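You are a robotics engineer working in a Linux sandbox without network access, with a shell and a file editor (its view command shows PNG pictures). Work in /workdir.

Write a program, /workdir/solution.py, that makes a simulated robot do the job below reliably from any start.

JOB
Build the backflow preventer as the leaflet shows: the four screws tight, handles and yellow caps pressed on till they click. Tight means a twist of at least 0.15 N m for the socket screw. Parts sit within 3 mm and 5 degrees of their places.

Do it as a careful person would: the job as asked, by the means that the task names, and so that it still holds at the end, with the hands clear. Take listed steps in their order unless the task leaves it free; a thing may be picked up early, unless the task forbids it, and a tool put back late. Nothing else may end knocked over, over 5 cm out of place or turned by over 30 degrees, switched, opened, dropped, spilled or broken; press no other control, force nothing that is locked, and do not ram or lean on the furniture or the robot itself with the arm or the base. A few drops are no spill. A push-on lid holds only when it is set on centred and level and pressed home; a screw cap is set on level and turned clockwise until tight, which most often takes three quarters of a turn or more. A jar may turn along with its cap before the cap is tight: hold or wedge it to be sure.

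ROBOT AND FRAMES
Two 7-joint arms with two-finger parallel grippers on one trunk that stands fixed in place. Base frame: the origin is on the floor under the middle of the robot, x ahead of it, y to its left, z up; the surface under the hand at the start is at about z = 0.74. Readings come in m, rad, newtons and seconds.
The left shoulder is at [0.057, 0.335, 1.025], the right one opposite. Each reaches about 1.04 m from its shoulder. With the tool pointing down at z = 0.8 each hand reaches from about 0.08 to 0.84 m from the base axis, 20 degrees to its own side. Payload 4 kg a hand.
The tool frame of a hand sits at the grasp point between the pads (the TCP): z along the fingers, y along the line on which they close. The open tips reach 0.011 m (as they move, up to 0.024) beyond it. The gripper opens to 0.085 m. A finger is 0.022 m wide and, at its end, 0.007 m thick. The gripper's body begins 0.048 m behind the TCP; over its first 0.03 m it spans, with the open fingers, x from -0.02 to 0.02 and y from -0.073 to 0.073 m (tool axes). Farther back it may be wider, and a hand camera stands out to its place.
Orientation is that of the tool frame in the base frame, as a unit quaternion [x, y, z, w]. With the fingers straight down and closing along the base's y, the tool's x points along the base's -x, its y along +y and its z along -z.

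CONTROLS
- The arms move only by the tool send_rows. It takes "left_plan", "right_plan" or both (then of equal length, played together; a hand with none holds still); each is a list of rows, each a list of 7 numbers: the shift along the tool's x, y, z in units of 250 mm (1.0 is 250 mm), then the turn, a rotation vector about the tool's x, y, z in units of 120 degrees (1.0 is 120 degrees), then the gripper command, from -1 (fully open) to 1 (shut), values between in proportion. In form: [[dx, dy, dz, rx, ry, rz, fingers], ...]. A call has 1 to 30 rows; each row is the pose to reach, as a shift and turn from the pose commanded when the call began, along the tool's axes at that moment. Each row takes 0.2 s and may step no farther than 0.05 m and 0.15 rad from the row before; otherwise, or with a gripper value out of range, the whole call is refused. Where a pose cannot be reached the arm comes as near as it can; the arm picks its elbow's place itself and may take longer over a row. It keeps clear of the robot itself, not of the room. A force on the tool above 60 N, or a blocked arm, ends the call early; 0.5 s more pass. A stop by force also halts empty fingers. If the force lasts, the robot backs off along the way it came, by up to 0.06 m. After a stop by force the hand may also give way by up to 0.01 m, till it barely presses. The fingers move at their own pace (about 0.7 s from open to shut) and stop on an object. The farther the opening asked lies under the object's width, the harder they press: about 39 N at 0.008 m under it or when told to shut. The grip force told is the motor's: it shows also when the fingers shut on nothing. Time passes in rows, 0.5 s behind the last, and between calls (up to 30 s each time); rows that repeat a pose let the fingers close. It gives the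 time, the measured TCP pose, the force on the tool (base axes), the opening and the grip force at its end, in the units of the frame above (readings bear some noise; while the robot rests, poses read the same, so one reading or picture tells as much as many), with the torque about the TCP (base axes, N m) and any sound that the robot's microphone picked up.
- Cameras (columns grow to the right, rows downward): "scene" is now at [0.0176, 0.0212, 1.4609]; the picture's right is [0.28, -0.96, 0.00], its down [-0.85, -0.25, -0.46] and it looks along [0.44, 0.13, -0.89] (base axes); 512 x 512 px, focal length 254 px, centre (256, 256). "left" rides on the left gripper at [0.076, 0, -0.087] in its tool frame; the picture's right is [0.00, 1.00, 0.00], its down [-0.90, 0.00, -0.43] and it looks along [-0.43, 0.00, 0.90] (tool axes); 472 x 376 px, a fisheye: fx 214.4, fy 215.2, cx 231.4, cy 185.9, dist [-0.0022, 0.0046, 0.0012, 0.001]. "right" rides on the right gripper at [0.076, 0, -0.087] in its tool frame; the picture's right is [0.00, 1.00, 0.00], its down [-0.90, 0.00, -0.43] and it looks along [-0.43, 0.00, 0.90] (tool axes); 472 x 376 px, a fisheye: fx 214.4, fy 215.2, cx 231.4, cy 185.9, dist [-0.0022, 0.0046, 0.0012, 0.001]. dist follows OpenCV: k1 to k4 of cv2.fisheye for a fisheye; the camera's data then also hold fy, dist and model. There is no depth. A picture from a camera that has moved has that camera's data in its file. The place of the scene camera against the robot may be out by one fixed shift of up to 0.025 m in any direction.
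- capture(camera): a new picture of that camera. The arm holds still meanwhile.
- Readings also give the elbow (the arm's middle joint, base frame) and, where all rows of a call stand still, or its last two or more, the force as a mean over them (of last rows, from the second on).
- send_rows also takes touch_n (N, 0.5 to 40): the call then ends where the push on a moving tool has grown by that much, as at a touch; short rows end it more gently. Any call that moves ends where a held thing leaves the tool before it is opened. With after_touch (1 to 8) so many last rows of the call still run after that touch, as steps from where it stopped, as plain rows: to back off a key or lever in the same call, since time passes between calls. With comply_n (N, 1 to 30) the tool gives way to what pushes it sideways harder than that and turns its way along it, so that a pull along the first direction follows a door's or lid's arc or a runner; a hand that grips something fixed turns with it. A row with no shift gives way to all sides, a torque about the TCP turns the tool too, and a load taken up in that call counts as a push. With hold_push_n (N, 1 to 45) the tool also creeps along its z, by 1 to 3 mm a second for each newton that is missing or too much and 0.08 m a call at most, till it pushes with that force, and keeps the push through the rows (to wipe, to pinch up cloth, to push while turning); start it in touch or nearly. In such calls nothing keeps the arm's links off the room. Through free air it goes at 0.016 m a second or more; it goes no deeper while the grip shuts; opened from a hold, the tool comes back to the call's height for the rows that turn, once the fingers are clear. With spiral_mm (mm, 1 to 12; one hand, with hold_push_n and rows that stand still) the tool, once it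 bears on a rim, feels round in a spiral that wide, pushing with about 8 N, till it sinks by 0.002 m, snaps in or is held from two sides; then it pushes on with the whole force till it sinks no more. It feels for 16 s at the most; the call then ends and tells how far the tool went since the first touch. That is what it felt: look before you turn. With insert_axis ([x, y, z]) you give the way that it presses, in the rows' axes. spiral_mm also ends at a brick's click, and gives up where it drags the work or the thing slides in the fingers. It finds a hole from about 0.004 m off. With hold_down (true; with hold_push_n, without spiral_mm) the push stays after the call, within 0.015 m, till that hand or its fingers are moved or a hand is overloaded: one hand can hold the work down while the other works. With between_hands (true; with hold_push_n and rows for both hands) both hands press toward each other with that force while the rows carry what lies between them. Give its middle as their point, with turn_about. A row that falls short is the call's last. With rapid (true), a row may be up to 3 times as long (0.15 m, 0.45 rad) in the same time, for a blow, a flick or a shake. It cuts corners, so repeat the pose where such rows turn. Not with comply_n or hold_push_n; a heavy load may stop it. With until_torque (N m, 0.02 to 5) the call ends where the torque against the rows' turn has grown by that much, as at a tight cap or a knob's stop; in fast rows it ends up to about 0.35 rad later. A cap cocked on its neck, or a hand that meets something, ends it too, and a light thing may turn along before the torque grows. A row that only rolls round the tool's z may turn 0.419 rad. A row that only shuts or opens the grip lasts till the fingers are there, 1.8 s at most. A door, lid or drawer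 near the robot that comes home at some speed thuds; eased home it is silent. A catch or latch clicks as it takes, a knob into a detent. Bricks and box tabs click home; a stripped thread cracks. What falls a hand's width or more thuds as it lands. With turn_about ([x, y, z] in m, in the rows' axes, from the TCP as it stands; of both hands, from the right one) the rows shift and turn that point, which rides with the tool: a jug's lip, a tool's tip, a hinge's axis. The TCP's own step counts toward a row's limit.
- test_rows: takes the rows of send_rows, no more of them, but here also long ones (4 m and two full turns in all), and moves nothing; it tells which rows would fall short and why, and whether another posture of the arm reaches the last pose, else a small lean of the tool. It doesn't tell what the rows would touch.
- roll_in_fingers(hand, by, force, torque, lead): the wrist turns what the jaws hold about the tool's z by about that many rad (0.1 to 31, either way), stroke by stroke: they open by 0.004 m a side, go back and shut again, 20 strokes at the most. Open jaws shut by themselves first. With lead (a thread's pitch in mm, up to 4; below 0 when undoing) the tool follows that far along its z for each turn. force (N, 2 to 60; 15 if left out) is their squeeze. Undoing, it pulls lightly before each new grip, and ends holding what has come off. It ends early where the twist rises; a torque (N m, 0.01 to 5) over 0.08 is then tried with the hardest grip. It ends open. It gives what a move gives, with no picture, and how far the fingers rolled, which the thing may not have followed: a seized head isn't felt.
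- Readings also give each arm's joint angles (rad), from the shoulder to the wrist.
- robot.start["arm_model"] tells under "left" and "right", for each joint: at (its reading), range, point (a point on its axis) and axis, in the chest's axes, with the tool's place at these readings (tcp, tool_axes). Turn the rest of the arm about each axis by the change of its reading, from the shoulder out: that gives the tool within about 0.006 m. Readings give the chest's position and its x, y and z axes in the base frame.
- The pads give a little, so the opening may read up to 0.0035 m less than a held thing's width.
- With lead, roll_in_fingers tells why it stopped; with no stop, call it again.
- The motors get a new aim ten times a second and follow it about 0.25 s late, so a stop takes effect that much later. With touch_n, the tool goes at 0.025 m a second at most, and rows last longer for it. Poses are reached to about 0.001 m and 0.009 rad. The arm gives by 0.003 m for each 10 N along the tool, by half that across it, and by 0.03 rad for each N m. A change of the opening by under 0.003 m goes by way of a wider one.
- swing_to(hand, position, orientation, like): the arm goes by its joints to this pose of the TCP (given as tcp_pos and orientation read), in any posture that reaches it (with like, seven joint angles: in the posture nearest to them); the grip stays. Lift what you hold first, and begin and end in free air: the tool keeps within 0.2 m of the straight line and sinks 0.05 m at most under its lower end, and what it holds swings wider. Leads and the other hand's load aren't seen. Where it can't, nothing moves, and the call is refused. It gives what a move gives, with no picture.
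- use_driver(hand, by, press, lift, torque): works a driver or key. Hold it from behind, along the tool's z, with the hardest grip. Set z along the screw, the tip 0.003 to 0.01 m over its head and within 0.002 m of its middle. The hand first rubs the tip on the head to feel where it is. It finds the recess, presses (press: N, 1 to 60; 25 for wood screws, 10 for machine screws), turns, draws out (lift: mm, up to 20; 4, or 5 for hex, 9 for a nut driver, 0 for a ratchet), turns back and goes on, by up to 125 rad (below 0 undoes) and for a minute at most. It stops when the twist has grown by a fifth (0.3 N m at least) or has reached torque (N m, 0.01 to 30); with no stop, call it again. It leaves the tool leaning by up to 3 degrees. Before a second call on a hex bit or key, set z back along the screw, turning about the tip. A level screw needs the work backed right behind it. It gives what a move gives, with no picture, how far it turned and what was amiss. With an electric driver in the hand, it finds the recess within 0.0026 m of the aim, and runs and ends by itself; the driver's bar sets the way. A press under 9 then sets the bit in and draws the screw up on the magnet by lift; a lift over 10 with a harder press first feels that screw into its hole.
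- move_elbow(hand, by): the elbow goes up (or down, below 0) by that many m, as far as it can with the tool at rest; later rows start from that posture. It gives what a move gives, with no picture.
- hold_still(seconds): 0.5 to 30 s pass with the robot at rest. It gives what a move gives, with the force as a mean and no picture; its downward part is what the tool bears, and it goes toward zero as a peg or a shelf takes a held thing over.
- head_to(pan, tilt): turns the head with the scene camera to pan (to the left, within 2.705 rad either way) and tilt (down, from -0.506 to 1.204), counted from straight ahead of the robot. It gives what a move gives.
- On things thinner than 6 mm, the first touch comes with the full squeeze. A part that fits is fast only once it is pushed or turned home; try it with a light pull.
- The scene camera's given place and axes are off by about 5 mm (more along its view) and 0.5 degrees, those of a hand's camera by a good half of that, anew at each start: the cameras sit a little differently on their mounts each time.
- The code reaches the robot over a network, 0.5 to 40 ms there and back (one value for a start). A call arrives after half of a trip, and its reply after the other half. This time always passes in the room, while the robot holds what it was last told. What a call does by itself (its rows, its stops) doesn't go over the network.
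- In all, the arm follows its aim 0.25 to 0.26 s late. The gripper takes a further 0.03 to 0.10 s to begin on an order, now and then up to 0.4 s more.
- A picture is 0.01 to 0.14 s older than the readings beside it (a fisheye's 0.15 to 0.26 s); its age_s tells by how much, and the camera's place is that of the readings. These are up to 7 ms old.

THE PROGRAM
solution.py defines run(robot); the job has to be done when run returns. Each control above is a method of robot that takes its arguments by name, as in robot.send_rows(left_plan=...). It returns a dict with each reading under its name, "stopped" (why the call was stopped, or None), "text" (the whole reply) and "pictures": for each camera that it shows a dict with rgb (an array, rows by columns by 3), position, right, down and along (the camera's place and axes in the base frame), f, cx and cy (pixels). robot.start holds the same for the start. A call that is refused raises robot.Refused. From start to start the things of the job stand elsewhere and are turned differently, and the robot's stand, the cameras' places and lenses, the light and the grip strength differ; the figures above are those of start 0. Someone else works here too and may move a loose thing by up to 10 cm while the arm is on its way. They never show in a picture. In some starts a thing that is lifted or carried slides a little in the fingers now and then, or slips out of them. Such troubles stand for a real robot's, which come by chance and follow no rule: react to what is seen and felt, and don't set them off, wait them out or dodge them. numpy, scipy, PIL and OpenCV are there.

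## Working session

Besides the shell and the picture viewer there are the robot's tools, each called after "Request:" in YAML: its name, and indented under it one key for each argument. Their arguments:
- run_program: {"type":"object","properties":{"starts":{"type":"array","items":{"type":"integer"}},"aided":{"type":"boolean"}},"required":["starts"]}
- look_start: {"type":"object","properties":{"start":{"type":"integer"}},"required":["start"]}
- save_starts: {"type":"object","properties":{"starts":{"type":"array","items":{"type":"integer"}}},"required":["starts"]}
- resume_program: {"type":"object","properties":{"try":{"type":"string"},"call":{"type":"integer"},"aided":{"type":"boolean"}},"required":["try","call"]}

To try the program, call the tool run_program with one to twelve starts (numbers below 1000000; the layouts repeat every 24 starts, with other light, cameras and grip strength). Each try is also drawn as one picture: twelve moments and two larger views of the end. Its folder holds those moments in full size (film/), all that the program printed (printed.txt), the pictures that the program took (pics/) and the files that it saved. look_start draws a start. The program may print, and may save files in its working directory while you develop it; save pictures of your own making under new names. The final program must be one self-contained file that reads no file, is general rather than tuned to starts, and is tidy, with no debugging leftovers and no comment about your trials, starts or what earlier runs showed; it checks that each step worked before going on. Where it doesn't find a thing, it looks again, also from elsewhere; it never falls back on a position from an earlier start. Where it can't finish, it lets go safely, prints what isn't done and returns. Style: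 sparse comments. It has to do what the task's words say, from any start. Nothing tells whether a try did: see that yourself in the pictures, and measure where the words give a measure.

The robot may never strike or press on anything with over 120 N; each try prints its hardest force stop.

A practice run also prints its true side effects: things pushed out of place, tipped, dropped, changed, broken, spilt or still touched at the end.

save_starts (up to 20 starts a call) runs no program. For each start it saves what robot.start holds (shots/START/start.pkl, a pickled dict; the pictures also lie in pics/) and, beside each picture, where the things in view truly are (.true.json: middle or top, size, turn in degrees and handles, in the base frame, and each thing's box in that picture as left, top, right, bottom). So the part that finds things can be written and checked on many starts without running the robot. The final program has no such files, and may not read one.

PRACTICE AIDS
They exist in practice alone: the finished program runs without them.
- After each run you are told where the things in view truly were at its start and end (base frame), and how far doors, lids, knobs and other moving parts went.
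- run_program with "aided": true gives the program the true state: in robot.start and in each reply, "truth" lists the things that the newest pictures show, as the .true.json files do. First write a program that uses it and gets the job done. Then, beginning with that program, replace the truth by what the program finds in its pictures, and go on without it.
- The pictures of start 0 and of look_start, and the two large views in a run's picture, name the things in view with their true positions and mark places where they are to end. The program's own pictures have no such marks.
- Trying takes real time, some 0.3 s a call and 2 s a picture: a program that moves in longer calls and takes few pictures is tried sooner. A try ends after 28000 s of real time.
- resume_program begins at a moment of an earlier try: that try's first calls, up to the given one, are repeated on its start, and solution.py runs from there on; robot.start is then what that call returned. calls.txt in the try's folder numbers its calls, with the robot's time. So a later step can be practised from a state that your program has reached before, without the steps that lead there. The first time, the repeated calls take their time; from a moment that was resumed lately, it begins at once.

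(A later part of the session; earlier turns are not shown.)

```bash
cd /workdir && cat src/g_job.py
```

```text
# ---------------------------------------------------------------- the bench

class Bench:
    """What is known of the things on the bench, and what to do next with them."""

    def __init__(self, arms, body, leaflet):
        self.arms, self.body, self.table = arms, body, body @ at(z=-FLANGE_HEIGHT)
        self.area = self.table @ at(-90, -70)
        self.leaflet = plane(leaflet @ spin(y=LEAFLET_LEAN - PI / 2) @ at(165, 0), 165, 300, 7).reshape(-1, 3)
        self.loose, self.fitted, self.before, self.failures, self.tried = [], [], [], [], []
        self.clutter = self.unseen = np.zeros((0, 3))
        self.mishap = self.area[:3, 3]

    def built(self):
        return [(BODY, self.body)] + [part.placed for part in self.fitted]

    def stock(self, kind):
        return [part for part in self.loose if part.kind is kind]

    def open_places(self, kind):
        places = [self.body @ at(x, y, kind.home) for x, y in kind.places]
        return [place for place in places
                if not any(part.kind is kind and distance(part.pose, place) < 12 for part in self.fitted)]

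    def needed(self, kind):
        return len(self.open_places(kind)) if kind.places else 1

    def lacks(self, kind):
        return len(self.stock(kind)) < self.needed(kind)

    def known(self, without=None):
        return np.vstack([apply(self.body, BODY_POINTS)]
                         + [part.points for part in self.loose + self.fitted if part is not without])

    def surroundings(self, centre, without=None):
        clouds = np.vstack([self.known(without), self.leaflet]), self.clutter, self.unseen
        return Surroundings(self.table[2, 3], clouds, centre[:3, 3], self.failures)

    def take_stock(self, views, kinds):
        """Finds the standing parts of these kinds. Those known before are kept if they show, or if too few do."""
        views = [view.without(self.built()) for view in views]
        found = find_standing(views, [kind for kind in kinds if self.needed(kind)], self.area)
        kept = [part for part in self.loose if part.kind not in kinds or likeness(views, part.kind, part.pose)[0] > 0.2]
        parts, self.loose = distinct(kept + found + self.loose), []
        for part in parts:
            if self.lacks(part.kind):
                self.loose.append(part)
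                log('   found', part.kind.name, '%.2f' % getattr(part, 'score', 0), part.pose[:3, 3], '%.0f' % np.degrees(heading(part.pose)))  #D

    def map_clutter(self, views):
        views = [view.without([part.placed for part in self.loose]) for view in views]
        self.before = views[:8]
        self.clutter = find_clutter([view.without(self.built()) for view in views], self.area)
        feet = self.clutter[self.clutter[:, 2] < self.table[2, 3] + 10][::3]
        feet = feet[KDTree(self.known()[:, :2]).query(feet[:, :2])[0] > 12]
        self.unseen = np.vstack([feet + height * UP for height in (22, 43, 64, 85)])

    def add_found(self, part):
        """Takes note of a part that was looked for, if it was found. It may happen to sit in its place."""
        if part:
            footprint = KDTree(part.points[:, :2])
            self.clutter, self.unseen = (cloud[footprint.query(cloud[:, :2])[0] > 6]
                                         for cloud in (self.clutter, self.unseen))
            place = next(filter(part.sits_at, self.open_places(part.kind)), None)
            if place is None or part.kind.clicks:
                self.loose.append(part)
            else:
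                self.fitted.append(Part(part.kind, place))

    def ledges(self):
        """The heights above the flange at which a fallen part may lie on the body."""
        return (-12, 2, 11) + (34,) * any(part.kind.shape is COVER for part in self.fitted)

    def strays(self, sightings, kind):
        """The sightings that are not of a known part, best first. Those that were followed up before count less."""
        def merit(part):
            tries = sum(other.kind is kind and math.dist(other.middle, part.middle) < 12 for other in self.tried)
            return part.score * part.weight ** 0.15 * 0.7 ** tries

        return distinct(sorted(sightings, key=merit, reverse=True),
                        [part for part in self.loose + self.fitted if part.kind is kind])

    def find_lost(self, views, kind):
        """Rough sightings of a lost part, on the body and on the bench. The other parts are found anew."""
        self.take_stock(views, [other for other in (BLOCK, *KINDS.values()) if other is not kind])
        others = [part.placed for part in self.loose]
        guesses = leaning_poses(views, kind, self.mishap, self.built() + others) if kind.props else []
        views = [view.without(others) for view in views]
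        plausible = partial(plausibility, views, table=self.table[2, 3], built=self.built())
        ledges = [(self.body @ at(-10, 0, z), 55, 190) for z in self.ledges()]
        found = find_lying(views, self.before, kind, ledges, self.built(), 1, 3, plausible, guesses)
        views, before = ([view.without(self.built()) for view in some] for some in (views, self.before))
        found += find_lying(views, before, kind, [(self.area, *AREA)], [], 0, 30, plausible)
        for part in found:
            part.score *= 1 - 0.3 * ramp(math.hypot(*(part.middle - self.mishap)[:2]), 60, 220)
        return self.strays(found, kind)

    def find_exactly(self, views, rough):
        """The part that close views show about here, if any. It most likely lies flat on the table."""
        kind, built = rough.kind, self.built()
        x, y, _ = apply(inverse(self.body), rough.middle)
        heights = [z - FLANGE_HEIGHT for z in (0, 9, 18, 27)] + [*self.ledges()] * int(abs(x) < 75 and abs(y) < 200)
        reach = 30 + np.abs(kind.shape.hull).max()
        areas = [(self.body @ at(x, y, z), reach, reach) for z in heights]
        plausible = partial(plausibility, views, table=self.table[2, 3], built=built)
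        others = built + [part.placed for part in self.loose if distance(part.pose, rough.pose) < 100]
        flat = find_lying(views, [], kind, areas[:1], others, 0, 3, plausible)
        propped = [replace(part, score=0.8 * part.score)
                   for part in find_lying(views, [], kind, areas, others, 1, 3, plausible, [rough.pose])]
        found = self.strays(flat + propped, kind)
        log('   sightings', *['\n      %s %.2f/%.0f %s %.2f' % ('flat' if p in flat else 'prop', p.score, p.weight, p.middle.round(1), p.pose[2, 2]) for p in sorted(flat + propped, key=lambda p: -p.score * p.weight ** 0.15)[:5]])  #D
        if found and found[0].score > 0.25:
            return Part(kind, settled(found[0].pose, kind, self.table[2, 3]), examined=True)
        return None

    def overhead(self, poses, load):
        """The poses, raised till the hand and its load pass over what is near them."""
        cloud = np.vstack([self.known(), self.clutter, self.unseen])
        raised = []
        for pose in poses:
            foot, clear = pose[2, 3] - 25, self.table[2, 3] + CRUISE
            if load:
                shape = load.part.kind.shape
                foot = min(foot, shape.lowest(pose @ load.held))
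                if lean(pose) < 0.35:
                    away = np.linalg.norm(cloud[:, :2] - pose[:2, 3], axis=1) - np.abs(shape.hull[:, :2]).max() - 30
                    clear = np.clip(np.max(cloud[:, 2] + 18 - 0.6 * np.maximum(away, 0)), self.table[2, 3] + 45, clear)
            raised.append(shifted(pose, max(clear - foot, 0) * UP))
        return raised

    def grasps(self, part, *choices, without=None):
        return grasps(self.arms, part, self.built(), self.surroundings(part.pose, without or part), *choices)

    def releases(self, kind, grips, without=None):
        return [releases(self.arms, kind, place, self.surroundings(place, without), grips)
                for place in self.open_places(kind)]

    def plan(self, kind, current):
        """The next part of this kind, where it goes (None: out of its corner) and how."""
        parts, places = self.stock(kind), self.open_places(kind)
        part = next((part for part in parts if not part.upright or part.pose[2, 3] > self.table[2, 3] + 30), None)
        if part is None:
            puts = self.releases(kind, kind.plain_grips)
            picks = [self.grasps(part, kind.plain_grips) for part in parts]
            options = [[combine(pick, put, current) for put in puts] for pick in picks]
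            costs = np.minimum([[option.cost for option in row] for row in options], 30)
            i, j = min(zip(*linear_sum_assignment(costs)), key=lambda pair: costs[pair])
            part = parts[i]
            if costs[i, j] < 10:
                return part, places[j], options[i][j]
        grips, picks = self.all_ways(part)
        if part.upright:
            puts = self.releases(kind, grips, part)
            choices = [(place, combine(picks, put, current)) for place, put in zip(places, puts)]
            if best_choice(choices)[1].cost > 12 + kind.rest:
                choices += self.relays(part, grips, picks, puts, current)
        else:
            choices = self.rightings(part, picks, current)
        place, option = best_choice(choices + self.drags(part, picks))
        if option.cost == math.inf:
            self.loose.remove(part)
            raise Failed(f"no hand can take a {kind.name} to its place")
        return part, place, option

    def all_ways(self, part):
        """The grips worth a thought on an awkward part, and their picks."""
        every = part.kind.grips + (part.kind.side_grips if not part.upright else [])
        picks = self.grasps(part, every, (14, 7))
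        good = best_grips(picks, 16)
        return [grip for grip in every if grip.plain or grip in good], picks

    def drags(self, part, picks):
        """The way to draw a low part out of its corner, if it is hard to take there."""
        if cheapest(picks.values()).cost <= 10 or part.top[2] > self.table[2, 3] + 31.5:
            return []
        drag = best_drag(self.arms, part, self.surroundings(part.pose, part))
        return [(None, replace(drag, cost=drag.cost + (18 if part.upright else 35)))]

    def free_spots(self, part):
        """Spots in front of the body with the most room round them."""
        cloud = np.vstack([self.known(part), self.clutter])
        spots = [self.table @ at(x, y) for x, y in product(range(TABLE_EDGE + 55, -80, 15), range(-135, 136, 15))]
        room = KDTree(cloud[:, :2]).query([spot[:2, 3] for spot in spots])[0]
        merit = np.minimum(room, 70) - [0.08 * math.hypot(spot[0, 3] - 450, spot[1, 3]) for spot in spots]
        chosen = []
        for k in np.argsort(-merit):
            if room[k] > 25 and all(distance(spots[k], other) > 45 for other in chosen):
                chosen.append(spots[k])
        return chosen[:3]

    def on_table(self, kind, pose):
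        return apply(inverse(self.body) @ pose, kind.shape.hull)[:, 0].min() > TABLE_EDGE + 22

    def relays(self, part, grips, picks, puts, current):
        """Free spots on the bench where a hand can leave the part for a better grip."""
        kind, choices = part.kind, []
        for spot, yaw in product(self.free_spots(part), [0] if kind.round else np.arange(6) * PI / 6):
            there = self.grasps(Part(kind, spot @ at(yaw=yaw)), grips, without=part)
            first = combine(picks, there, current, 0.3)
            second = cheapest(combine(there, put, first.arm) for put in puts)
            choices.append((spot @ at(yaw=yaw), replace(first, cost=first.cost + second.cost + 3)))
        return [choice for choice in choices if self.on_table(kind, choice[0])]

    def rightings(self, part, picks, current):
        """Free spots where a hand can stand a toppled part up, or else lay it down so that this can be done next."""
        kind, spots = part.kind, []
        for spot in self.free_spots(part):
            around = self.surroundings(spot, part)
            spots += [(pose, k, around) for k, pose in enumerate(spot @ at(yaw=k * PI / 6) for k in range(12))
                      if self.on_table(kind, pose) and around.cost(kind.shape, [pose @ at(z=1)]) < 10]

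        def puts(stance, grips):
            count = 12 if abs(stance[2, 2]) < 0.5 else 1 if kind.round else 6
            return [(spot @ stance, around, releases(self.arms, kind, spot @ stance, around, grips))
                    for spot, k, around in spots if k < count]

        def suited(stance, count):
            return best_grips(picks, count, lambda grip: setting_cost(kind, grip, stance))

        choices = [(place, combine(picks, put, current, extra=6 * lean(place)))
                   for landing in kind.landings for place, _, put in puts(landing, suited(landing, 24))]
        for drop, fall in product((0, 5), range(1, len(kind.stances))):
            stance, (goals, grips) = at(z=drop) @ kind.stances[fall][0], righting_step(kind, fall)
            rest = 2 + drop + 47 * (goals is not kind.landings)
            if best_choice(choices)[1].cost > rest + 16 + 6 * bool(kind.leans):
                later = [put for goal in goals for put in puts(goal, grips)]
                for place, around, put in puts(stance, suited(stance, 6)):
                    first = combine(picks, put, current, 0.5)
                    if first.cost < math.inf:
                        there = grasps(self.arms, Part(kind, at(z=-drop) @ place), self.built(), around, grips)
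                        second = min(combine(there, last, first.arm).cost + 6 * lean(end) * (rest < 47)
                                     for end, _, last in later)
                        choices.append((place, replace(first, cost=first.cost + min(second, 40) + rest)))
        return choices

    def later_cost(self, part):
        """How hard a part would be to take from where it is, once the cover and the handles are on."""
        finished = copy(self)
        finished.fitted = [Part(KINDS[name], place) for name in ("cover", "handle")[:1 + part.kind.clicks]
                           for place in self.open_places(KINDS[name])]
        cost = cheapest(finished.grasps(part, part.kind.plain_grips).values()).cost
        return cost if cost <= 10 else cheapest(finished.grasps(part, part.kind.grips, (14, 7)).values()).cost

    def early_moves(self):
        """Moves to free spots for the parts that the work would shut in."""
        body, checked = KDTree(apply(self.body, BODY_POINTS)), []
        for _ in range(20):
            part = next((part for part in self.loose if part not in checked and body.query(part.middle)[0] < 70
                         and part.kind.name in ("screw", "handle", "cap")), None)
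            if part is None:
                return
            checked.append(part)
            later = self.later_cost(part)
            log('   later', part.kind.name, (inverse(self.body) @ part.pose)[:3, 3], later)  #D
            if later > 10:
                grips, picks = self.all_ways(part)
< truncated lines 259-497 >
...           arm.move(grasp @ at(z=-LOOK_BACK), 8)
                raise Failed(f"the fingers missed the {part.kind.name}")
        except Failed:
            self.bench.loose.remove(part)
            self.bench.failures.append(grasp)
            raise

    def pick(self, part, option):
        arm = option.arm
        grasp = self.approach(part, option, option.width + option.margin)
        self.close_on(part, option, grasp)
        held = inverse(arm.pose) @ part.pose
        held[1, 3] -= apply(held, part.kind.middle)[1]
        arm.load = Load(part, held, option.width)
        self.bench.loose.remove(part)
        if part.kind.rest and abs(part.pose[2, 3] - self.bench.table[2, 3] - part.kind.rest) < 3:
            self.bench.clutter = np.vstack([self.bench.clutter, part.points])
        lifted = shifted(arm.pose, 3 * UP)
        arm.follow([lifted] + between(lifted, grasp @ inverse(option.grasp) @ option.leave, 8), 0)

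    def carry(self, place, lift, doubt=False):
        """Takes the held part to lift above place; returns the tool's pose that has it in place."""
        arm, load = self.arm, self.arm.load
        if doubt and load.part.kind is KEY:
            self.sight_key()
        self.travel(arm, shifted(place @ inverse(load.held), lift * UP))
        slid = find_slide(arm.look(), arm.pose, load) if doubt and load.part.kind is not KEY else None
        if slid is not None:
            log('SLID')  #D
            load.held = slid
            way = way_down(load.part.kind, place @ inverse(slid))
            cost = self.bench.surroundings(place).cost(hand_shape(load.width + 7), way) + posture_cost(arm, way[:2])
            if cost == math.inf:
                raise Failed(f"the {load.part.kind.name} has slid in the fingers")
            arm.move(shifted(way[0], lift * UP), 5)
        return place @ inverse(load.held)

    def release(self):
        arm = self.arm
        arm.relax()
        load, arm.load = arm.load, None
        arm.fingers(load.width + 7)
        arm.level(arm.pose[2, 3] + 45, 6, 2)

    def set_down(self, place):
        part = self.arm.load.part
        self.arm.touch_down(shifted(self.carry(place, 20), -8 * UP), 2)
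        self.release()
        self.bench.add_found(self.examine(Part(part.kind, place)))

    def insert(self, place):
        kind = self.arm.load.part.kind
        if not any(self.probe(place, self.carry(place, kind.hover + 8, doubt), probes)
                   for doubt, probes in ((False, NEAR), (True, NEAR + FAR))):
            raise Failed(f"the {kind.name} does not go in")
        self.release()

    def probe(self, place, release, probes):
        """Lowers the held part, feeling round for the way wherever it meets a rim; tells whether it got home."""
        arm, load, kind = self.arm, self.arm.load, self.arm.load.part.kind
        tips = apply(inverse(load.held), [(x, 0, fingertip(load.width)) for x in (-11, 11)])
        overhang = max(0, -tips[:, 2].min())
        arm.heard = ""

        def height():
            return (arm.pose @ load.held)[2, 3] - place[2, 3]

        def push(line, start, end, force):
            lifts = np.linspace(start, end, math.ceil((start - end) / 1.5) + 1)
            arm.follow([shifted(line, lift * UP) for lift in lifts], 1, touch_n=force)
            log('   push %.1f' % height(), ((arm.pose @ load.held) - place)[:2, 3], arm.force, arm.heard)  #D

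        def home(line):
            if not kind.clicks:
                push(line, height() - 1, -5, 6)
                return height() < 1 + overhang
            for depth, force in ((-5, 15), (-9, 25)):
                if "snap" not in arm.heard and height() > depth + 2 and (force < 20 or height() < 4):
                    push(line, height() - 1, depth, force)
                    arm.call(self.robot.hold_still, seconds=0.5)
            return "snap" in arm.heard

        arm.move(shifted(release, (kind.entry + 2) * UP), 5, touch_n=5, settle=0)
        barrier = max(kind.entry, height() - 2.5)
        for aside in apply(at(yaw=heading(release)), probes):
            line = shifted(release, aside)
            push(line, barrier + 1.5, barrier - 2.4, 4)
            if height() < barrier - 1.2 or "snap" in arm.heard:
                if home(line):
                    return True
                barrier = height()
            elif height() > barrier + 0.7:
                barrier = height()
        arm.relax()
        arm.level(arm.pose[2, 3] + kind.hover + 8 - height(), 4)
        return False

    def drag(self, part, option):
        arm = option.arm
        press = self.approach(part, option, option.width)
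        self.bench.loose.remove(part)
        self.bench.failures.append(press)
        self.feel_along(between(arm.pose, shifted(press, 3 * UP), 5))
        arm.touch_down(shifted(press, -4 * UP), 1)
        shift = (option.release - option.grasp)[:3, 3]
        down = shifted(press, (arm.pose[2, 3] - press[2, 3] - 1.3) * UP)
        arm.follow([down] + between(down, shifted(down, shift), 3), 0)
        arm.level(arm.pose[2, 3] + 6)
        arm.move(arm.pose @ at(z=-LOOK_BACK), 10)
        self.bench.add_found(self.examine(Part(part.kind, shifted(part.pose, 0.7 * shift))))

    def confirm(self, part):
        """Checks by sight that a part which went home by feel has stayed there."""
        view, built = self.arm.look(), self.bench.built()
        rise = fit([view], part.kind.shape, lambda n: part.pose @ at(*n), [0.3, 0.3, 4], (5, 3, 2, 1.5), built)[2]
        match = view.match(part.kind.shape, part.pose @ at(z=rise), built)
        log('   inspect', part.kind.name, '%.2f %.1f' % (match, rise))  #D
        if match < 0.2 or rise > 3:
            seen = self.examine(part)
            if seen and not seen.sits_at(part.pose, 2):
                self.bench.add_found(seen)
                raise Failed(f"the {part.kind.name} is not in its place")

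    def advance(self, part, place, option):
        """Takes a part to a place on the body or the bench; with no place, out of its corner."""
        kind = part.kind
        log('PLAN', kind.name, option.arm.side, 'cost %.1f' % option.cost, 'tilt %.2f' % lean(option.grasp), 'w %.0f+%.0f' % (option.width, option.margin), (inverse(self.bench.body) @ part.pose)[:3, 3], '->', place if place is None else (inverse(self.bench.body) @ place)[:3, 3], 'tilt %.2f' % lean(option.release))  #D
        if place is None:
            return self.drag(part, option)
        self.pick(part, option)
        turn = heading(inverse(place) @ option.release @ self.arm.load.held)
        place = place @ at(yaw=turn if kind.round else PI * round(turn / PI))
        if place[2, 2] < 0.99 or place[2, 3] < self.bench.table[2, 3] + 30:
            return self.set_down(place)
        self.insert(place)
        part.pose = place
        if not kind.clicks:
            self.confirm(part)
        self.bench.fitted.append(part)

    def let_go(self):
        """Puts back what the hand still holds, and lifts the hand clear."""
        arm = self.arm
        for _ in range(2):
            with suppress(Failed):
                arm.relax()
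                if arm.load and arm.load.part.kind is KEY:
                    self.insert(arm.load.part.pose)
                elif arm.load:
                    self.set_down(arm.load.part.pose)
        with suppress(Failed):
            if arm.load:
                arm.touch_down(shifted(arm.pose, -300 * UP), 5)
                self.release()
            self.rise()

    def persist(self, step, *arguments, tries=3):
        for left in reversed(range(tries)):
            try:
                return step(*arguments)
            except Failed as trouble:
                log('TROUBLE', trouble)  #D
                self.bench.mishap = self.arm.pose[:3, 3]
                self.let_go()
                if not left or isinstance(trouble, Lost):
                    raise

    def fit_next(self, kind):
        """Fits one part, after as many searches and moves on the bench as that takes."""
        bench = self.bench
        count = bench.needed(kind)
        for _ in range(6):
            self.search(kind)
            if bench.needed(kind) == count:
                self.advance(*bench.plan(kind, self.arm))
            if bench.needed(kind) < count:
                return
        raise Failed(f"a {kind.name} could not be fitted")

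    # -- screws

    def take_head(self, screw):
        arm, start = self.bench.driving_pose(screw, self.arm)
        log('HEAD', arm.side, 'tilt %.2f' % lean(start), start[:3, 3])  #D
        self.use(arm)
        arm.aim_fingers(19)
        self.travel(arm, shifted(start, 20 * UP))
        self.feel_along(between(arm.pose, start, 5))
        return start

    def twist(self, start, torque):
        """One stroke of the fingers; tells whether the screw resisted with this torque."""
        arm = self.arm
        arm.align(start, (0, 0, 20), 0.8)
        arm.fingers(0)
        gripped = arm.gap > 9
        if gripped:
            arm.roll(STROKE, until_torque=torque)
        resisted = bool(arm.stopped)
        log('   twist', torque, resisted, arm.torque[2], arm.reply[arm.side + '_grip_force'])  #D
        arm.fingers(19)
        if not gripped:
            raise Failed("the fingers missed a screw's head")
        arm.move(start, settle=0)
        return resisted

    def run_down(self, screw):
        start, lead = self.take_head(screw), PITCH * STROKE / (2 * PI)
        seated = self.bench.body[2, 3] + SEATED
        while screw.pose[2, 3] > seated + lead:
            self.arm.align(start, (0, 0, 20), 0.8)
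            self.arm.ratchet(3, STROKE, lead)
            screw.pose, start = shifted(screw.pose, -3 * lead * UP), shifted(start, -3 * lead * UP)
        if not any(self.twist(start, SNUG) for _ in range(15)):
            raise Failed("a screw does not come down")
        screw.pose[2, 3] = seated
        log('   snug', true_screw(self, screw))  #D

    def tighten_by_hand(self, screw):
        start = self.take_head(screw)
        tight = any(self.twist(start, TIGHT) for _ in range(3))
        log('   by hand', tight, true_screw(self, screw))  #D
        return tight

    def take_key(self, screws):
        self.search(BLOCK)
        block = self.bench.stock(BLOCK)[0]
        key = block.pose @ KEY_PLACE
        option = self.bench.key_hold(key, screws)
        arm, hold = option.arm, option.grasp
        log('KEY', arm.side, 'cost %.1f' % option.cost, 'tilt %.2f' % lean(hold))  #D
        self.approach(block, replace(option, grasp=key @ hold), option.width + option.margin)
        key = block.pose @ KEY_PLACE
        x, y, yaw = fit([arm.look()], KEY_BAR, lambda n: key @ at(n[0], n[1], 0, n[2]) @ BAR_ON_KEY, [3, 3, 0.05],
                        (5, 4, 3, 2, 1.5))
        log('   bar', np.array([x, y, np.degrees(yaw)]), key[:3, 3])  #D
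        key = key @ at(x, y, 0, yaw)
        self.close_on(block, option, key @ hold)
        key = key @ at(yaw=heading(hold))
        held = inverse(arm.pose) @ key
        held[1, 3] -= (held @ BAR_ON_KEY)[1, 3]
        arm.load = Load(Part(KEY, key), held, option.width)
        arm.move(shifted(arm.pose, 48 * UP), 4)

    def sight_key(self):
        """Shows the held key to the other hand's camera, to find how it lies in the fingers."""
        arm, load = self.arm, self.arm.load
        other = next(other for other in self.arms if other is not arm)
        station = at(480, 0, self.bench.table[2, 3] + CRUISE, PI)
        self.travel(arm, station @ inverse(load.held))
        other.aim_fingers(OPEN)
        other.glide(station @ tool((0, 110 * arm.sign, 110), -arm.sign * PI / 2, 0.9))
        view = other.look().without([(Shape(jaws(arm.gap)), arm.pose)])
        other.glide(other.rest_pose())
        load.held = find_key(view, arm.pose, load.held)

    def key_stroke(self, line, head):
        """Sets the key on the head and turns it under a light push. Tells whether it dropped in and the screw
        resisted; None if the head was not felt."""
        arm, held = self.arm, self.arm.load.held

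        def tip():
            return (arm.pose @ held)[:3, 3]

        arm.move(shifted(line, (tip()[2] - head) * UP), 10, settle=0)
        arm.touch_down(shifted(line, -8 * UP), 1.5)
        met = tip()[2] - head
        if not -6 < met < 2.5:
            log('   key missed', '%.1f' % met, arm.force)  #D
            return None
        arm.move(shifted(arm.pose, -1.5 * UP), settle=0)
        arm.follow([turned(arm.pose, tip(), -turn * UP) for turn in np.linspace(0, KEY_STROKE, 15)[1:]], 1,
                   until_torque=KEY_TIGHT)
        resisted, end = bool(arm.stopped), tip()[2] - head
        log('   key', '%.1f %.1f' % (met, end), (tip() - (line @ held)[:3, 3])[:2], arm.force, resisted, '%.2f' % wrapped(heading(line) - heading(arm.pose)), arm.torque[2])  #D
        eased = turned(arm.pose, tip(), 0.09 * UP)
        arm.follow([eased, eased, shifted(eased, 4 * UP), shifted(eased, (7 - end) * UP)], 0)
        return resisted and end < -2

    def turn_key(self, screw):
        start = key_on(self.arm, screw) @ at(yaw=KEY_STROKE / 2)
        for doubt, probes in ((False, NEAR[:4]), (True, NEAR[:6]), (True, NEAR), (True, NEAR)):
            line = self.carry(start, 18, doubt)
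            for aside in apply(at(yaw=heading(line)), probes):
                tight = self.key_stroke(shifted(line, aside), start[2, 3])
                if tight:
                    return log('   key tight', true_screw(self, screw))  #D
                    return
                if tight is None:
                    break
        raise Failed("a screw did not come tight")

    def tighten_with_key(self, screws):
        self.take_key(screws)
        for screw in screws:
            self.turn_key(screw)
        self.insert(self.arm.load.part.pose)

    def tighten(self):
        bench = self.bench
        screws = [min((part for part in bench.fitted if part.kind.shape is SCREW),
                      key=lambda part: distance(part.pose, bench.body @ at(*hole))) for hole in SCREW_HOLES]
        for screw in screws:
            self.persist(self.run_down, screw)
        if not all(self.persist(self.tighten_by_hand, screw) for screw in screws):
            self.persist(self.tighten_with_key, screws)

    def build(self):
        self.survey()
        for move in self.bench.early_moves():
            with suppress(Failed):
                self.persist(self.advance, *move, tries=1)
        for kind in KINDS.values():
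            while self.bench.needed(kind):
                self.persist(self.fit_next, kind, tries=8)
            if kind.shape is SCREW:
                self.tighten()


def run(robot):
    job = Job(robot)
    try:
        job.build()
    except Failed as trouble:
        left = [kind.name for kind in KINDS.values() if not job.bench or job.bench.needed(kind)]
        print(f"Not done: {trouble}. Still to fit: {', '.join(left) or 'nothing'}.")
    with suppress(Failed):
        job.use(None)
```

```bash
cd /workdir && sed -n 255,500p src/g_job.py
```

```text
            later = self.later_cost(part)
            log('   later', part.kind.name, (inverse(self.body) @ part.pose)[:3, 3], later)  #D
            if later > 10:
                grips, picks = self.all_ways(part)
                choices = self.drags(part, picks) if later > 20 else []
                if cheapest(picks.values()).cost < (later - 4 if later < 20 else 25):
                    choices += self.relays(part, grips, picks, self.releases(part.kind, grips), None)
                place, option = best_choice(choices)
                if option.cost < math.inf:
                    yield part, place, option

    def driving_pose(self, screw, current):
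        """The arm that stands straightest over the screw, and its pose at the start of a stroke beside the dome."""
        head = apply(screw.pose, (0, 0, 29))
        dome = min((apply(self.body, (*bore, 0)) - head for bore in BORES), key=np.linalg.norm)
        for tilt in np.arange(0, 0.4, 0.02):
            poses = {}
            for arm in self.arms:
                ahead = arm.azimuth(head) + PI
                roll = wrapped(2 * (ahead - math.atan2(dome[1], dome[0]))) / 2
                poses[arm] = tool(head, ahead, -tilt) @ at(z=-20.5, yaw=roll - STROKE / 2)
            able = [arm for arm in self.arms if arm.spare_reach(shifted(poses[arm], 20 * UP)) > 0]
            if able:
                arm = current if current in able else max(able, key=lambda a: a.spare_reach(poses[a]))
                return arm, poses[arm]
        raise Failed("a screw is out of reach")

    def key_hold(self, key, screws):
        """The arm and the tool's pose on the key that reach it and all these screws."""
        options = []
        for arm, tilt in product(self.arms, (0, 0.15, 0.3, 0.45, 0.6)):
            hold = tool((0, 0, 108), 0, -tilt)
            facing = at(yaw=PI * (math.cos(heading(key) - arm.azimuth(key[:3, 3])) > 0))
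            poses = [key @ facing @ at(z=lift) @ hold for lift in (0, 50)]
            poses += [key_on(arm, screw) @ at(z=lift, yaw=side * KEY_STROKE / 2) @ hold
                      for screw in screws for side in (-1, 0, 1) for lift in (0, 18)]
            options.append(Option(posture_cost(arm, poses) + 4 * tilt, arm, facing @ hold, 16, 18))
        option = cheapest(options)
        if option.cost == math.inf:
            raise Failed("no hand can take the key to the screws")
        return option


def key_on(arm, screw):
    return at(*screw.top, arm.azimuth(screw.top) + PI)


# ---------------------------------------------------------------- the job

OFFSETS = 0, 40, -40
PITCH = 1.25
SEATED = -8.5
STROKE, KEY_STROKE = 1.35, 1.3
SNUG, TIGHT, KEY_TIGHT = 0.1, 0.19, 0.25
NEAR = [(0, 0, 0)] * 2 + around(0.9, 0)[::2] + around(1.6, 0)
FAR = [(side * x, y, 0) for x in (2.6, 3.8, 5, 6.2) for side in (1, -1) for y in (0, 1.3, -1.3)]


class Job:
    def __init__(self, robot):
        self.robot = robot
        self.arms = [Arm(robot, "left"), Arm(robot, "right")]
        self.arm = self.scout = self.guess = self.bench = None

    # -- moving about

    def rise(self):
        arm = self.arm
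        if arm.stuck:
            arm.untangle()
        height = self.bench.overhead([arm.pose], arm.load)[0][2, 3] if self.bench else 0
        if arm.pose[2, 3] < height - 5:
            arm.level(height, 18)

    def use(self, arm):
        if self.arm not in (arm, None):
            self.rise()
            self.arm.glide(self.arm.rest_pose())
        self.arm = arm

    def feel_along(self, poses, force=5, settle=0):
        """Moves gently; what stops the hand is kept in mind."""
        arm, start = self.arm, self.arm.pose
        for _ in range(3):
            arm.follow(poses, settle, touch_n=force)
            if not arm.stopped or distance(arm.pose, poses[-1]) < 1.2:
                return
            if np.linalg.norm(arm.force) > 0.6 * force:
                break
            poses = poses[min(range(len(poses)), key=lambda k: distance(poses[k], arm.pose)):]
        if np.linalg.norm(arm.force) < 4:
            ahead = (poses[-1] - arm.pose)[:3, 3]
            arm.move(shifted(arm.pose, 1.5 * ahead / np.linalg.norm(ahead)))
        if np.linalg.norm(arm.force) > 2.5:
            log('   contact', arm.force, arm.torque, apply(inverse(arm.pose), arm.contact()[-1]))  #D
            self.bench.clutter = np.vstack([self.bench.clutter, arm.contact()])
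        back = start[:3, 3] - arm.pose[:3, 3]
        arm.move(shifted(arm.pose, back * min(30 / max(np.linalg.norm(back), 1), 1)), 8)
        raise Failed("something is in the hand's way")

    def travel(self, arm, goal):
        self.use(arm)
        self.rise()
        way = self.bench.overhead(arm.across(arm.pulled_in(goal), 25 if arm.load else 40), arm.load)
        down = [arm.pulled_in(pose) for pose in between(way[-1], goal, 12)]
        try:
            arm.follow([arm.pulled_in(pose) for pose in way], 0)
            arm.raise_elbow()
            if arm.load:
                arm.follow(down)
            else:
                self.feel_along(down, 7, 2)
        except Failed:
            self.bench.failures.append(goal)
            raise

    # -- looking

    def view_from(self, arm, pose):
        self.use(arm)
        arm.glide(pose)
        return arm.look()

    def sweep(self, offset):
        """Pictures of the whole bench: its front, the body and what lies behind it."""
        arm = self.scout
        self.use(arm)
        self.rise()
        rows = [y + offset for y in (170, -20, -220)][::arm.sign]
        spots = ([(-210, y, 190, -0.15) for y in rows] + [(-70, y, 190, -0.2) for y in rows[::-1]]
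                 + [(-30, side * 110 * arm.sign - 20 + offset, 200, -0.55) for side in (1, -1)])
        arm.aim_fingers(OPEN)
        return [self.view_from(arm, self.guess @ tool(spot[:3], PI, spot[3]) @ frame(-CAMERA)) for spot in spots]

    def circle(self, arm, body):
        """Pictures of the flange from all sides."""
        ahead = arm.azimuth(body[:3, 3]) - heading(body)
        spots = ((180, -0.3, -30, -90, 75), (250, 0, -10, -20, 55), (180, -0.1, -35, 0, 55), (110, 0, -10, 10, 55),
                 (50, 0, -10, -10, 60), (140, -0.2, -25, 90, 75), (180, -0.2, -150, 100, 150))
        return [self.view_from(arm, body @ tool((x, y * arm.sign, z), ahead + math.radians(yaw) * arm.sign, tilt))
                for yaw, tilt, x, y, z in spots]

    def spot_body(self):
        for head in (None, (0.0, 0.9), (0.5, 0.9), (-0.5, 0.9)):
            if head:
                self.robot.head_to(pan=head[0], tilt=head[1])
            score, body = find_body(View(self.robot.capture(camera="scene")["pictures"]["scene"]))
            log('body', '%.2f' % score, body[:3, 3])  #D
            if score > 0.15:
                return body
        raise Failed("the body was not found")

    def survey(self):
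        for arm in self.arms:
            arm.move(shifted(arm.pose, (-60, 0, 40)))
            arm.unfold()
        guess = self.spot_body()
        first, second = sorted(self.arms, key=lambda arm: np.linalg.norm(arm.shoulder - guess[:3, 3]))
        self.scout, self.guess = first, guess
        for offset in OFFSETS:
            views = self.sweep(offset)
            score, body = find_flange(views[3:], guess)
            log('flange', '%.2f' % score, body[:3, 3])  #D
            if score > 0.15:
                break
        else:
            raise Failed("the body's flange was not found")
        close = self.circle(first, body)
        body = calibrate(views[3:] + close, body, first.mount, [10, 10, 5, 0.05])
        others = self.circle(second, body)
        calibrate(others, body, second.mount, [0.5, 0.5, 0.5, 0.005])
        log('calibrated', body[:3, 3], '%.2f' % np.degrees(heading(body)), first.mount * [1, 1, 1, 1e3, 1e3, 1e3], second.mount * [1, 1, 1, 1e3, 1e3, 1e3])  #D
        if abs(body[2, 3] - FLANGE_HEIGHT - TABLE) < 3:
            body[2, 3] = TABLE + FLANGE_HEIGHT
        self.bench = Bench(self.arms, body, find_leaflet(views[3:], body))
        views += close + others[-1:]
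        self.bench.take_stock(views, [BLOCK, *KINDS.values()])
        self.bench.map_clutter(views)

    def examine(self, rough):
        """Looks at a part closely from several sides; returns it as it lies, if it is there."""
        bench, views = self.bench, []
        around = bench.surroundings(rough.pose)
        for turn in (-2.1, -0.7, 0.7, 2.1):
            option = best_view(self.arms, rough, turn, bench.built(), around, self.arm)
            if option.cost < 25:
                option.arm.aim_fingers(OPEN)
                self.travel(option.arm, option.grasp)
                views.append(option.arm.look())
        found = bench.find_exactly(views, rough) if views else None
        log('EXAMINED', rough.kind.name, len(views), found and (found.middle, found.pose[:3, 2]), truth(self, rough))  #D
        return found

    def search(self, kind):
        """Looks over the bench and the body for parts of this kind that have fallen or been moved."""
        bench = self.bench
        for offset in OFFSETS:
            if bench.lacks(kind) and kind is BLOCK:
                bench.take_stock(self.sweep(offset), [kind])
            elif bench.lacks(kind):
                for rough in bench.find_lost(self.sweep(offset), kind)[:3]:
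                    log('SIGHTING', kind.name, '%.2f' % rough.score, rough.middle, rough.pose[:3, 2])  #D
                    if bench.lacks(kind):
                        bench.add_found(self.examine(rough))
                        bench.tried.append(rough)
        if bench.lacks(kind):
            raise Lost(f"a {kind.name} was not found")

    def look_closely(self, part):
        """Finds a standing part anew in a picture from close by; returns how it has moved."""
        if part.examined:
            return np.eye(4)
        view, built = self.arm.look(), self.bench.built()
        if hidden(part.spots, view.eye, built) > 0.5:
            log('   close look: hidden')  #D
            return np.eye(4)
        seen = refine([view], part.kind, part.pose, (6, 4, 3, 2, 1.5), built)
        log('   close look', '%.2f' % seen.score, (seen.pose - part.pose)[:2, 3], '%.1f' % np.degrees(heading(seen.pose) - heading(part.pose)))  #D
        if max(seen.score, 0.6 * view.match(*seen.placed, built)) < 0.25 or distance(seen.pose, part.pose) > 4:
            self.bench.loose.remove(part)
            raise Failed(f"the {part.kind.name} is not where it was")
        moved, part.pose = seen.pose @ inverse(part.pose), seen.pose
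        return moved

    # -- one part

    def approach(self, part, option, gap):
        """Brings the hand before the part; returns the grasp as a close look corrects it."""
        self.use(option.arm)
        option.arm.aim_fingers(gap)
        self.travel(option.arm, option.grasp @ at(z=-LOOK_BACK))
        return self.look_closely(part) @ option.grasp

    def close_on(self, part, option, grasp):
        arm = self.arm
        try:
            self.feel_along(between(arm.pose, grasp, 5))
            arm.align(grasp, (0, 0, 20), 0.8)
            arm.fingers(0)
            if not -4.5 < arm.gap - option.width < 2:
                log('   gap', arm.gap)  #D
                arm.fingers(option.width + option.margin)
                arm.move(grasp @ at(z=-LOOK_BACK), 8)
                raise Failed(f"the fingers missed the {part.kind.name}")
        except Failed:
            self.bench.loose.remove(part)
```

```bash
cd /workdir && ls runs/032_start64 runs/032_start64/film; for s in 64 65; do echo == $s; grep -n -B14 -A22 TROUBLE runs/032_start$s/log.txt | cut -c1-190; done
```

```text
runs/032_start64:
calls.pkl
calls.txt
film
film.png
log.txt
pics
printed.txt
solution.py

runs/032_start64/film:
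00_0s.png
01_37s.png
02_74s.png
03_143s.png
04_202s.png
05_316s.png
06_488s.png
07_684s.png
08_906s.png
09_1073s.png
10_1257s.png
11_1458s.png
== 64
99- 158.9 #74     . capture left
100- 158.9 #74    inspect seat 0.93 -0.2
101- 158.9 #74 PLAN seat left cost 4.5 tilt 0.00 w 31+14 [-271.15   -6.46  -60.  ] -> [  0. -21. -10.] tilt 0.00 @450
102- 161.3 #75     . send_rows l 3  [645.5 160.6 915. ] gap 44.7 grip 0.0 F [0.1, -0.4, 0.9] T [0.01, 0.0, -0.02] q [ 0.38  0.82  0.21  1.03 -0.16  1.3   0.08] 
103- 164.2 #76     . send_rows l 8  [373.8 134.8 912.5] gap 44.7 grip 0.1 F [0.7, 0.7, -0.3] T [-0.01, 0.0, -0.05] q [ 0.64  0.31  0.11  1.96 -0.04  0.87  0.01] 
104- 168.6 #77     . send_rows l 10 {'touch_n': 7} [374.  133.9 826.6] gap 44.7 grip 0.0 F [0.4, 0.4, -0.1] T [0.01, 0.03, 0.01] q [ 0.64  0.48  0.11  2.07 -0.09  0.6   0.06] 
105- 168.6 #78     . capture left
106- 168.6 #78    close look 0.74 [-0.21 -0.26] 0.0
107- 171.6 #79     . send_rows l 11 {'touch_n': 5} [373.9 132.5 775.3] gap 44.7 grip 0.1 F [-0.4, 0.0, 0.0] T [-0.01, -0.01, 0.02] q [ 0.63  0.61  0.09  2.11 -0.11  0.43  0.07] 
108- 172.3 #80     . send_rows l 1  [373.7 133.6 774.5] gap 44.7 grip 0.2 F [-0.6, 0.4, -1.3] T [-0.02, 0.02, -0.02] q [ 0.62  0.61  0.09  2.11 -0.11  0.43  0.07] 
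109- 174.2 #81     . send_rows l 1  [372.5 133.  774.4] gap 0.0 grip 20.8 F [-0.5, 0.3, 1.6] T [0.01, -0.02, 0.0] q [ 0.62  0.61  0.09  2.11 -0.11  0.42  0.07] 
110- 174.2 #81    gap 0.0
111- 175.3 #82     . send_rows l 1  [372.6 133.  774.5] gap 44.9 grip 0.0 F [0.1, 0.7, 0.4] T [-0.02, 0.02, 0.01] q [ 0.62  0.61  0.09  2.11 -0.11  0.42  0.07] 
112- 177.6 #83     . send_rows l 9  [373.3 134.7 826. ] gap 44.9 grip 0.0 F [0.6, 0.2, -0.4] T [0.01, -0.01, 0.02] q [ 0.64  0.48  0.11  2.08 -0.08  0.58  0.05] 
113: 177.6 #83 TROUBLE the fingers missed the seat @461
114- 178.6 #84     . hold_still r 0 {'seconds': 0.5} [ 400.1 -580.3 1000.8] gap 85.3 grip 0.0 F [0.5, 1.3, 0.5] T [0.04, -0.02, 0.03] q [-0.32  0.32  0.43  1.65 -0.14  1.2   0.15] 
115- 179.6 #85     . hold_still r 0 {'seconds': 0.5} [ 400.1 -580.3 1000.7] gap 85.3 grip 0.0 F [0.8, -0.3, 0.0] T [-0.02, -0.01, 0.02] q [-0.32  0.32  0.43  1.65 -0.14  1.2   0.15] 
116- 181.2 #86     . send_rows l 5  [374.  135.2 914.8] gap 44.9 grip 0.1 F [0.7, -0.8, -1.1] T [0.02, 0.0, 0.02] q [ 0.64  0.3   0.12  1.97 -0.05  0.87  0.02] 
117- 183.1 #87     . send_rows l 7  [371.8 322.2 892.3] gap 84.6 grip 0.0 F [-0.4, 0.4, 0.2] T [0.03, 0.02, 0.04] q [ 0.31  0.16  0.33  2.3  -0.09  0.55  0.08] 
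118- 183.1 #88     . capture left
119- 185.1 #89     . send_rows l 7  [362.7 130.3 894.6] gap 84.6 grip 0.0 F [0.2, 0.7, 0.6] T [0.0, -0.02, 0.0] q [ 0.87  0.27  0.26  2.13  0.03  0.64 -0.65] 
120- 185.1 #90     . capture left
121- 187.1 #91     . send_rows l 7  [364.5 -68.2 892.3] gap 84.6 grip 0.0 F [0.2, -1.1, 0.6] T [0.02, 0.02, 0.0] q [ 1.13  0.55  0.21  1.66  0.02  0.85 -0.97] 
122- 187.1 #92     . capture left
123- 188.9 #93     . send_rows l 6  [507.2 -68.3 891.1] gap 84.6 grip 0.1 F [-0.4, -0.4, 0.1] T [0.0, -0.01, -0.03] q [ 0.91  0.72  0.2   1.34  0.01  0.95 -0.77] 
124- 188.9 #94     . capture left
125- 191.1 #95     . send_rows l 8  [508.4 133.6 886. ] gap 84.6 grip 0.2 F [-0.3, -1.2, -0.2] T [0.01, 0.01, 0.0] q [ 0.6   0.49  0.2   1.81 -0.02  0.67 -0.42] 
126- 191.1 #96     . capture left
127- 193.1 #97     . send_rows l 7  [507.3 322.1 890.7] gap 84.6 grip 0.1 F [-0.4, -0.1, 0.3] T [-0.01, 0.02, -0.01] q [ 0.12  0.39  0.13  1.96 -0.1   0.6   0.07] 
128- 193.1 #98     . capture left
129- 197.9 #99     . send_rows l 21  [588.1 241.  888.6] gap 84.6 grip 0.0 F [-0.3, -0.9, -0.1] T [0.0, 0.03, 0.03] q [ 0.43  0.46  0.26  2.04  0.09  0.11 -0.32] 
130- 197.9 #100     . capture left
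131- 200.1 #101     . send_rows l 8  [585.7  21.7 885.2] gap 84.6 grip 0.1 F [0.3, 0.5, 0.4] T [0.0, 0.02, 0.02] q [ 1.06  0.68  0.56  1.71  0.    0.39 -0.68] 
132- 201.5 #102     . move_elbow l 0 {'by': 0.011862907662168255} [585.9  22.1 885.4] gap 84.6 grip 0.0 F [-0.6, -0.1, -0.5] T [0.03, 0.01, 0.04] q [ 0.95  0.65  0.38  1.71  0.3   0.4  -0.94
133- 201.5 #103     . capture left
134- 201.5 #103    found cap 0.78 [576.54  55.94 740.  ] 0
135- 201.5 #103    found cap 0.76 [591.56 222.23 740.  ] 0
== 65
72-  91.4 #55    found handle 0.56 [386.41  30.69 740.  ] 93
73-  91.4 #55    found screw 0.56 [ 305.91 -282.7   740.  ] -0
74-  91.4 #55    found handle 0.54 [483.44  86.88 740.  ] 60
75-  91.4 #55    later handle [-61.46  -3.45 -60.  ] 4.865718398710824
76-  91.4 #55 PLAN seat right cost 4.3 tilt 0.00 w 31+14 [-178.27 -194.79  -60.  ] -> [  0.  21. -10.] tilt 0.00 @415
77- 122.8 #56     . send_rows r 4  [ 366.6 -103.7  915.4] gap 45.4 grip 0.1 F [0.0, 0.5, 0.7] T [0.01, 0.04, 0.01] q [ 0.96  0.34  0.42  1.93 -0.18  0.9  -0.19] 
78- 127.3 #57     . send_rows r 10 {'touch_n': 7} [ 366.8 -104.6  824.4] gap 45.4 grip 0.1 F [-0.3, 0.5, -0.2] T [0.02, -0.01, -0.02] q [ 0.9   0.52  0.36  2.04 -0.3   0.63 -0.07] 
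79- 127.3 #58     . capture right
80- 127.3 #58    close look 0.79 [ 0.56 -0.29] 0.0
81- 130.0 #59     . send_rows r 10 {'touch_n': 5} [ 366.7 -104.8  774.7] gap 45.4 grip 0.0 F [0.1, -0.9, -0.6] T [-0.02, 0.03, 0.02] q [ 0.84  0.63  0.29  2.08 -0.36  0.48 -0.02] 
82- 131.1 #60     . send_rows r 1  [ 366.4 -104.9  774.2] gap 0.0 grip 13.2 F [0.0, -0.2, 0.1] T [0.03, 0.01, -0.02] q [ 0.83  0.63  0.28  2.08 -0.37  0.48 -0.01] 
83- 131.1 #60    gap 0.0
84- 132.2 #61     . send_rows r 1  [ 366.4 -104.9  774.2] gap 45.0 grip 0.1 F [0.6, 0.6, -0.1] T [0.04, 0.03, -0.01] q [ 0.83  0.63  0.28  2.08 -0.37  0.48 -0.01] 
85- 134.5 #62     . send_rows r 9  [ 367.5 -103.7  825.5] gap 45.0 grip 0.0 F [0.3, -0.2, 0.2] T [0.0, -0.01, 0.03] q [ 0.89  0.51  0.35  2.05 -0.29  0.62 -0.08] 
86: 134.5 #62 TROUBLE the fingers missed the seat @434
87- 135.5 #63     . hold_still r 0 {'seconds': 0.5} [ 367.3 -103.8  825.4] gap 45.0 grip 0.0 F [0.8, -0.2, 0.2] T [0.01, -0.01, 0.02] q [ 0.89  0.51  0.35  2.05 -0.29  0.62 -0.08] 
88- 136.5 #64     . hold_still r 0 {'seconds': 0.5} [ 367.3 -103.8  825.4] gap 45.0 grip 0.2 F [0.0, -0.7, 0.4] T [-0.01, 0.0, -0.02] q [ 0.89  0.51  0.35  2.05 -0.29  0.62 -0.08] 
89- 138.1 #65     . send_rows r 5  [ 366.9 -103.8  915.7] gap 45.0 grip 0.0 F [-0.3, -0.1, 0.6] T [-0.03, 0.03, -0.01] q [ 0.95  0.34  0.42  1.94 -0.17  0.89 -0.2 ] 
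90- 141.6 #66     . send_rows r 15  [ 401.  -580.4  999.8] gap 45.0 grip 0.0 F [-0.2, -0.4, 0.5] T [0.01, 0.0, 0.01] q [-0.01  0.4   0.89  1.65 -0.32  1.25  0.33] 
91- 142.8 #67     . move_elbow r 0 {'by': 0.011960199806205992} [ 401.3 -580.4 1000.1] gap 45.0 grip 0.0 F [0.5, 0.3, -0.1] T [-0.01, 0.0, -0.02] q [-0.11  0.36  0.73  1.65 -0.25  1.23  0.26
92- 145.7 #68     . send_rows l 12  [341.2 210.3 893.4] gap 85.1 grip 0.1 F [0.1, 0.2, -0.6] T [0.02, 0.01, -0.03] q [ 0.87  0.15  0.45  2.31 -0.    0.55 -0.42] 
93- 145.7 #69     . capture left
94- 147.7 #70     . send_rows l 7  [272.8  56.1 893.6] gap 85.1 grip 0.0 F [-0.1, -0.2, 0.0] T [0.0, 0.02, 0.0] q [ 1.28  0.26  0.32  2.15  0.07  0.66 -1.03] 
95- 147.7 #71     . capture left
96- 149.9 #72     . send_rows l 8  [ 271.6 -142.7  891.6] gap 85.1 grip 0.0 F [-0.3, -0.7, 0.0] T [-0.01, -0.02, -0.01] q [ 1.4   0.61  0.27  1.56 -0.02  0.93 -1.17] 
97- 149.9 #73     . capture left
98- 151.7 #74     . send_rows l 6  [ 416.2 -143.9  890.1] gap 85.1 grip 0.0 F [-1.0, -0.6, -0.5] T [-0.03, -0.01, 0.01] q [ 1.16  0.73  0.27  1.33 -0.02  0.98 -0.96] 
99- 151.7 #75     . capture left
100- 153.7 #76     . send_rows l 7  [416.1  55.8 891.9] gap 85.1 grip 0.0 F [0.0, 0.0, -0.2] T [0.0, 0.01, -0.01] q [ 0.95  0.42  0.28  1.91  0.03  0.67 -0.73] 
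101- 153.7 #77     . capture left
102- 155.6 #78     . send_rows l 7  [416.8 245.3 890.9] gap 85.1 grip 0.1 F [0.1, 0.0, 0.7] T [-0.01, -0.01, -0.02] q [ 0.5   0.25  0.27  2.19 -0.02  0.52 -0.23] 
103- 155.6 #79     . capture left
104- 157.2 #80     . send_rows l 5  [494.9 165.7 886.3] gap 85.1 grip 0.1 F [0.3, -0.1, -0.1] T [0.01, 0.06, 0.02] q [ 1.02  0.41  0.62  2.24  0.2   0.07 -0.69] 
105- 157.2 #81     . capture left
106- 159.4 #82     . send_rows l 8  [493.6 -54.3 884.7] gap 85.1 grip 0.0 F [-0.7, -0.3, 0.5] T [0.01, -0.01, 0.04] q [ 1.4   0.7   0.7   1.74  0.    0.47 -0.9 ] 
107- 161.1 #83     . move_elbow l 0 {'by': 0.021404011795452333} [493.6 -54.1 884.9] gap 85.1 grip 0.1 F [0.0, -0.7, 0.4] T [0.03, -0.01, 0.01] q [ 1.2   0.64  0.38  1.73  0.44  0.51 -1.28] 
108- 161.1 #84     . capture left
```

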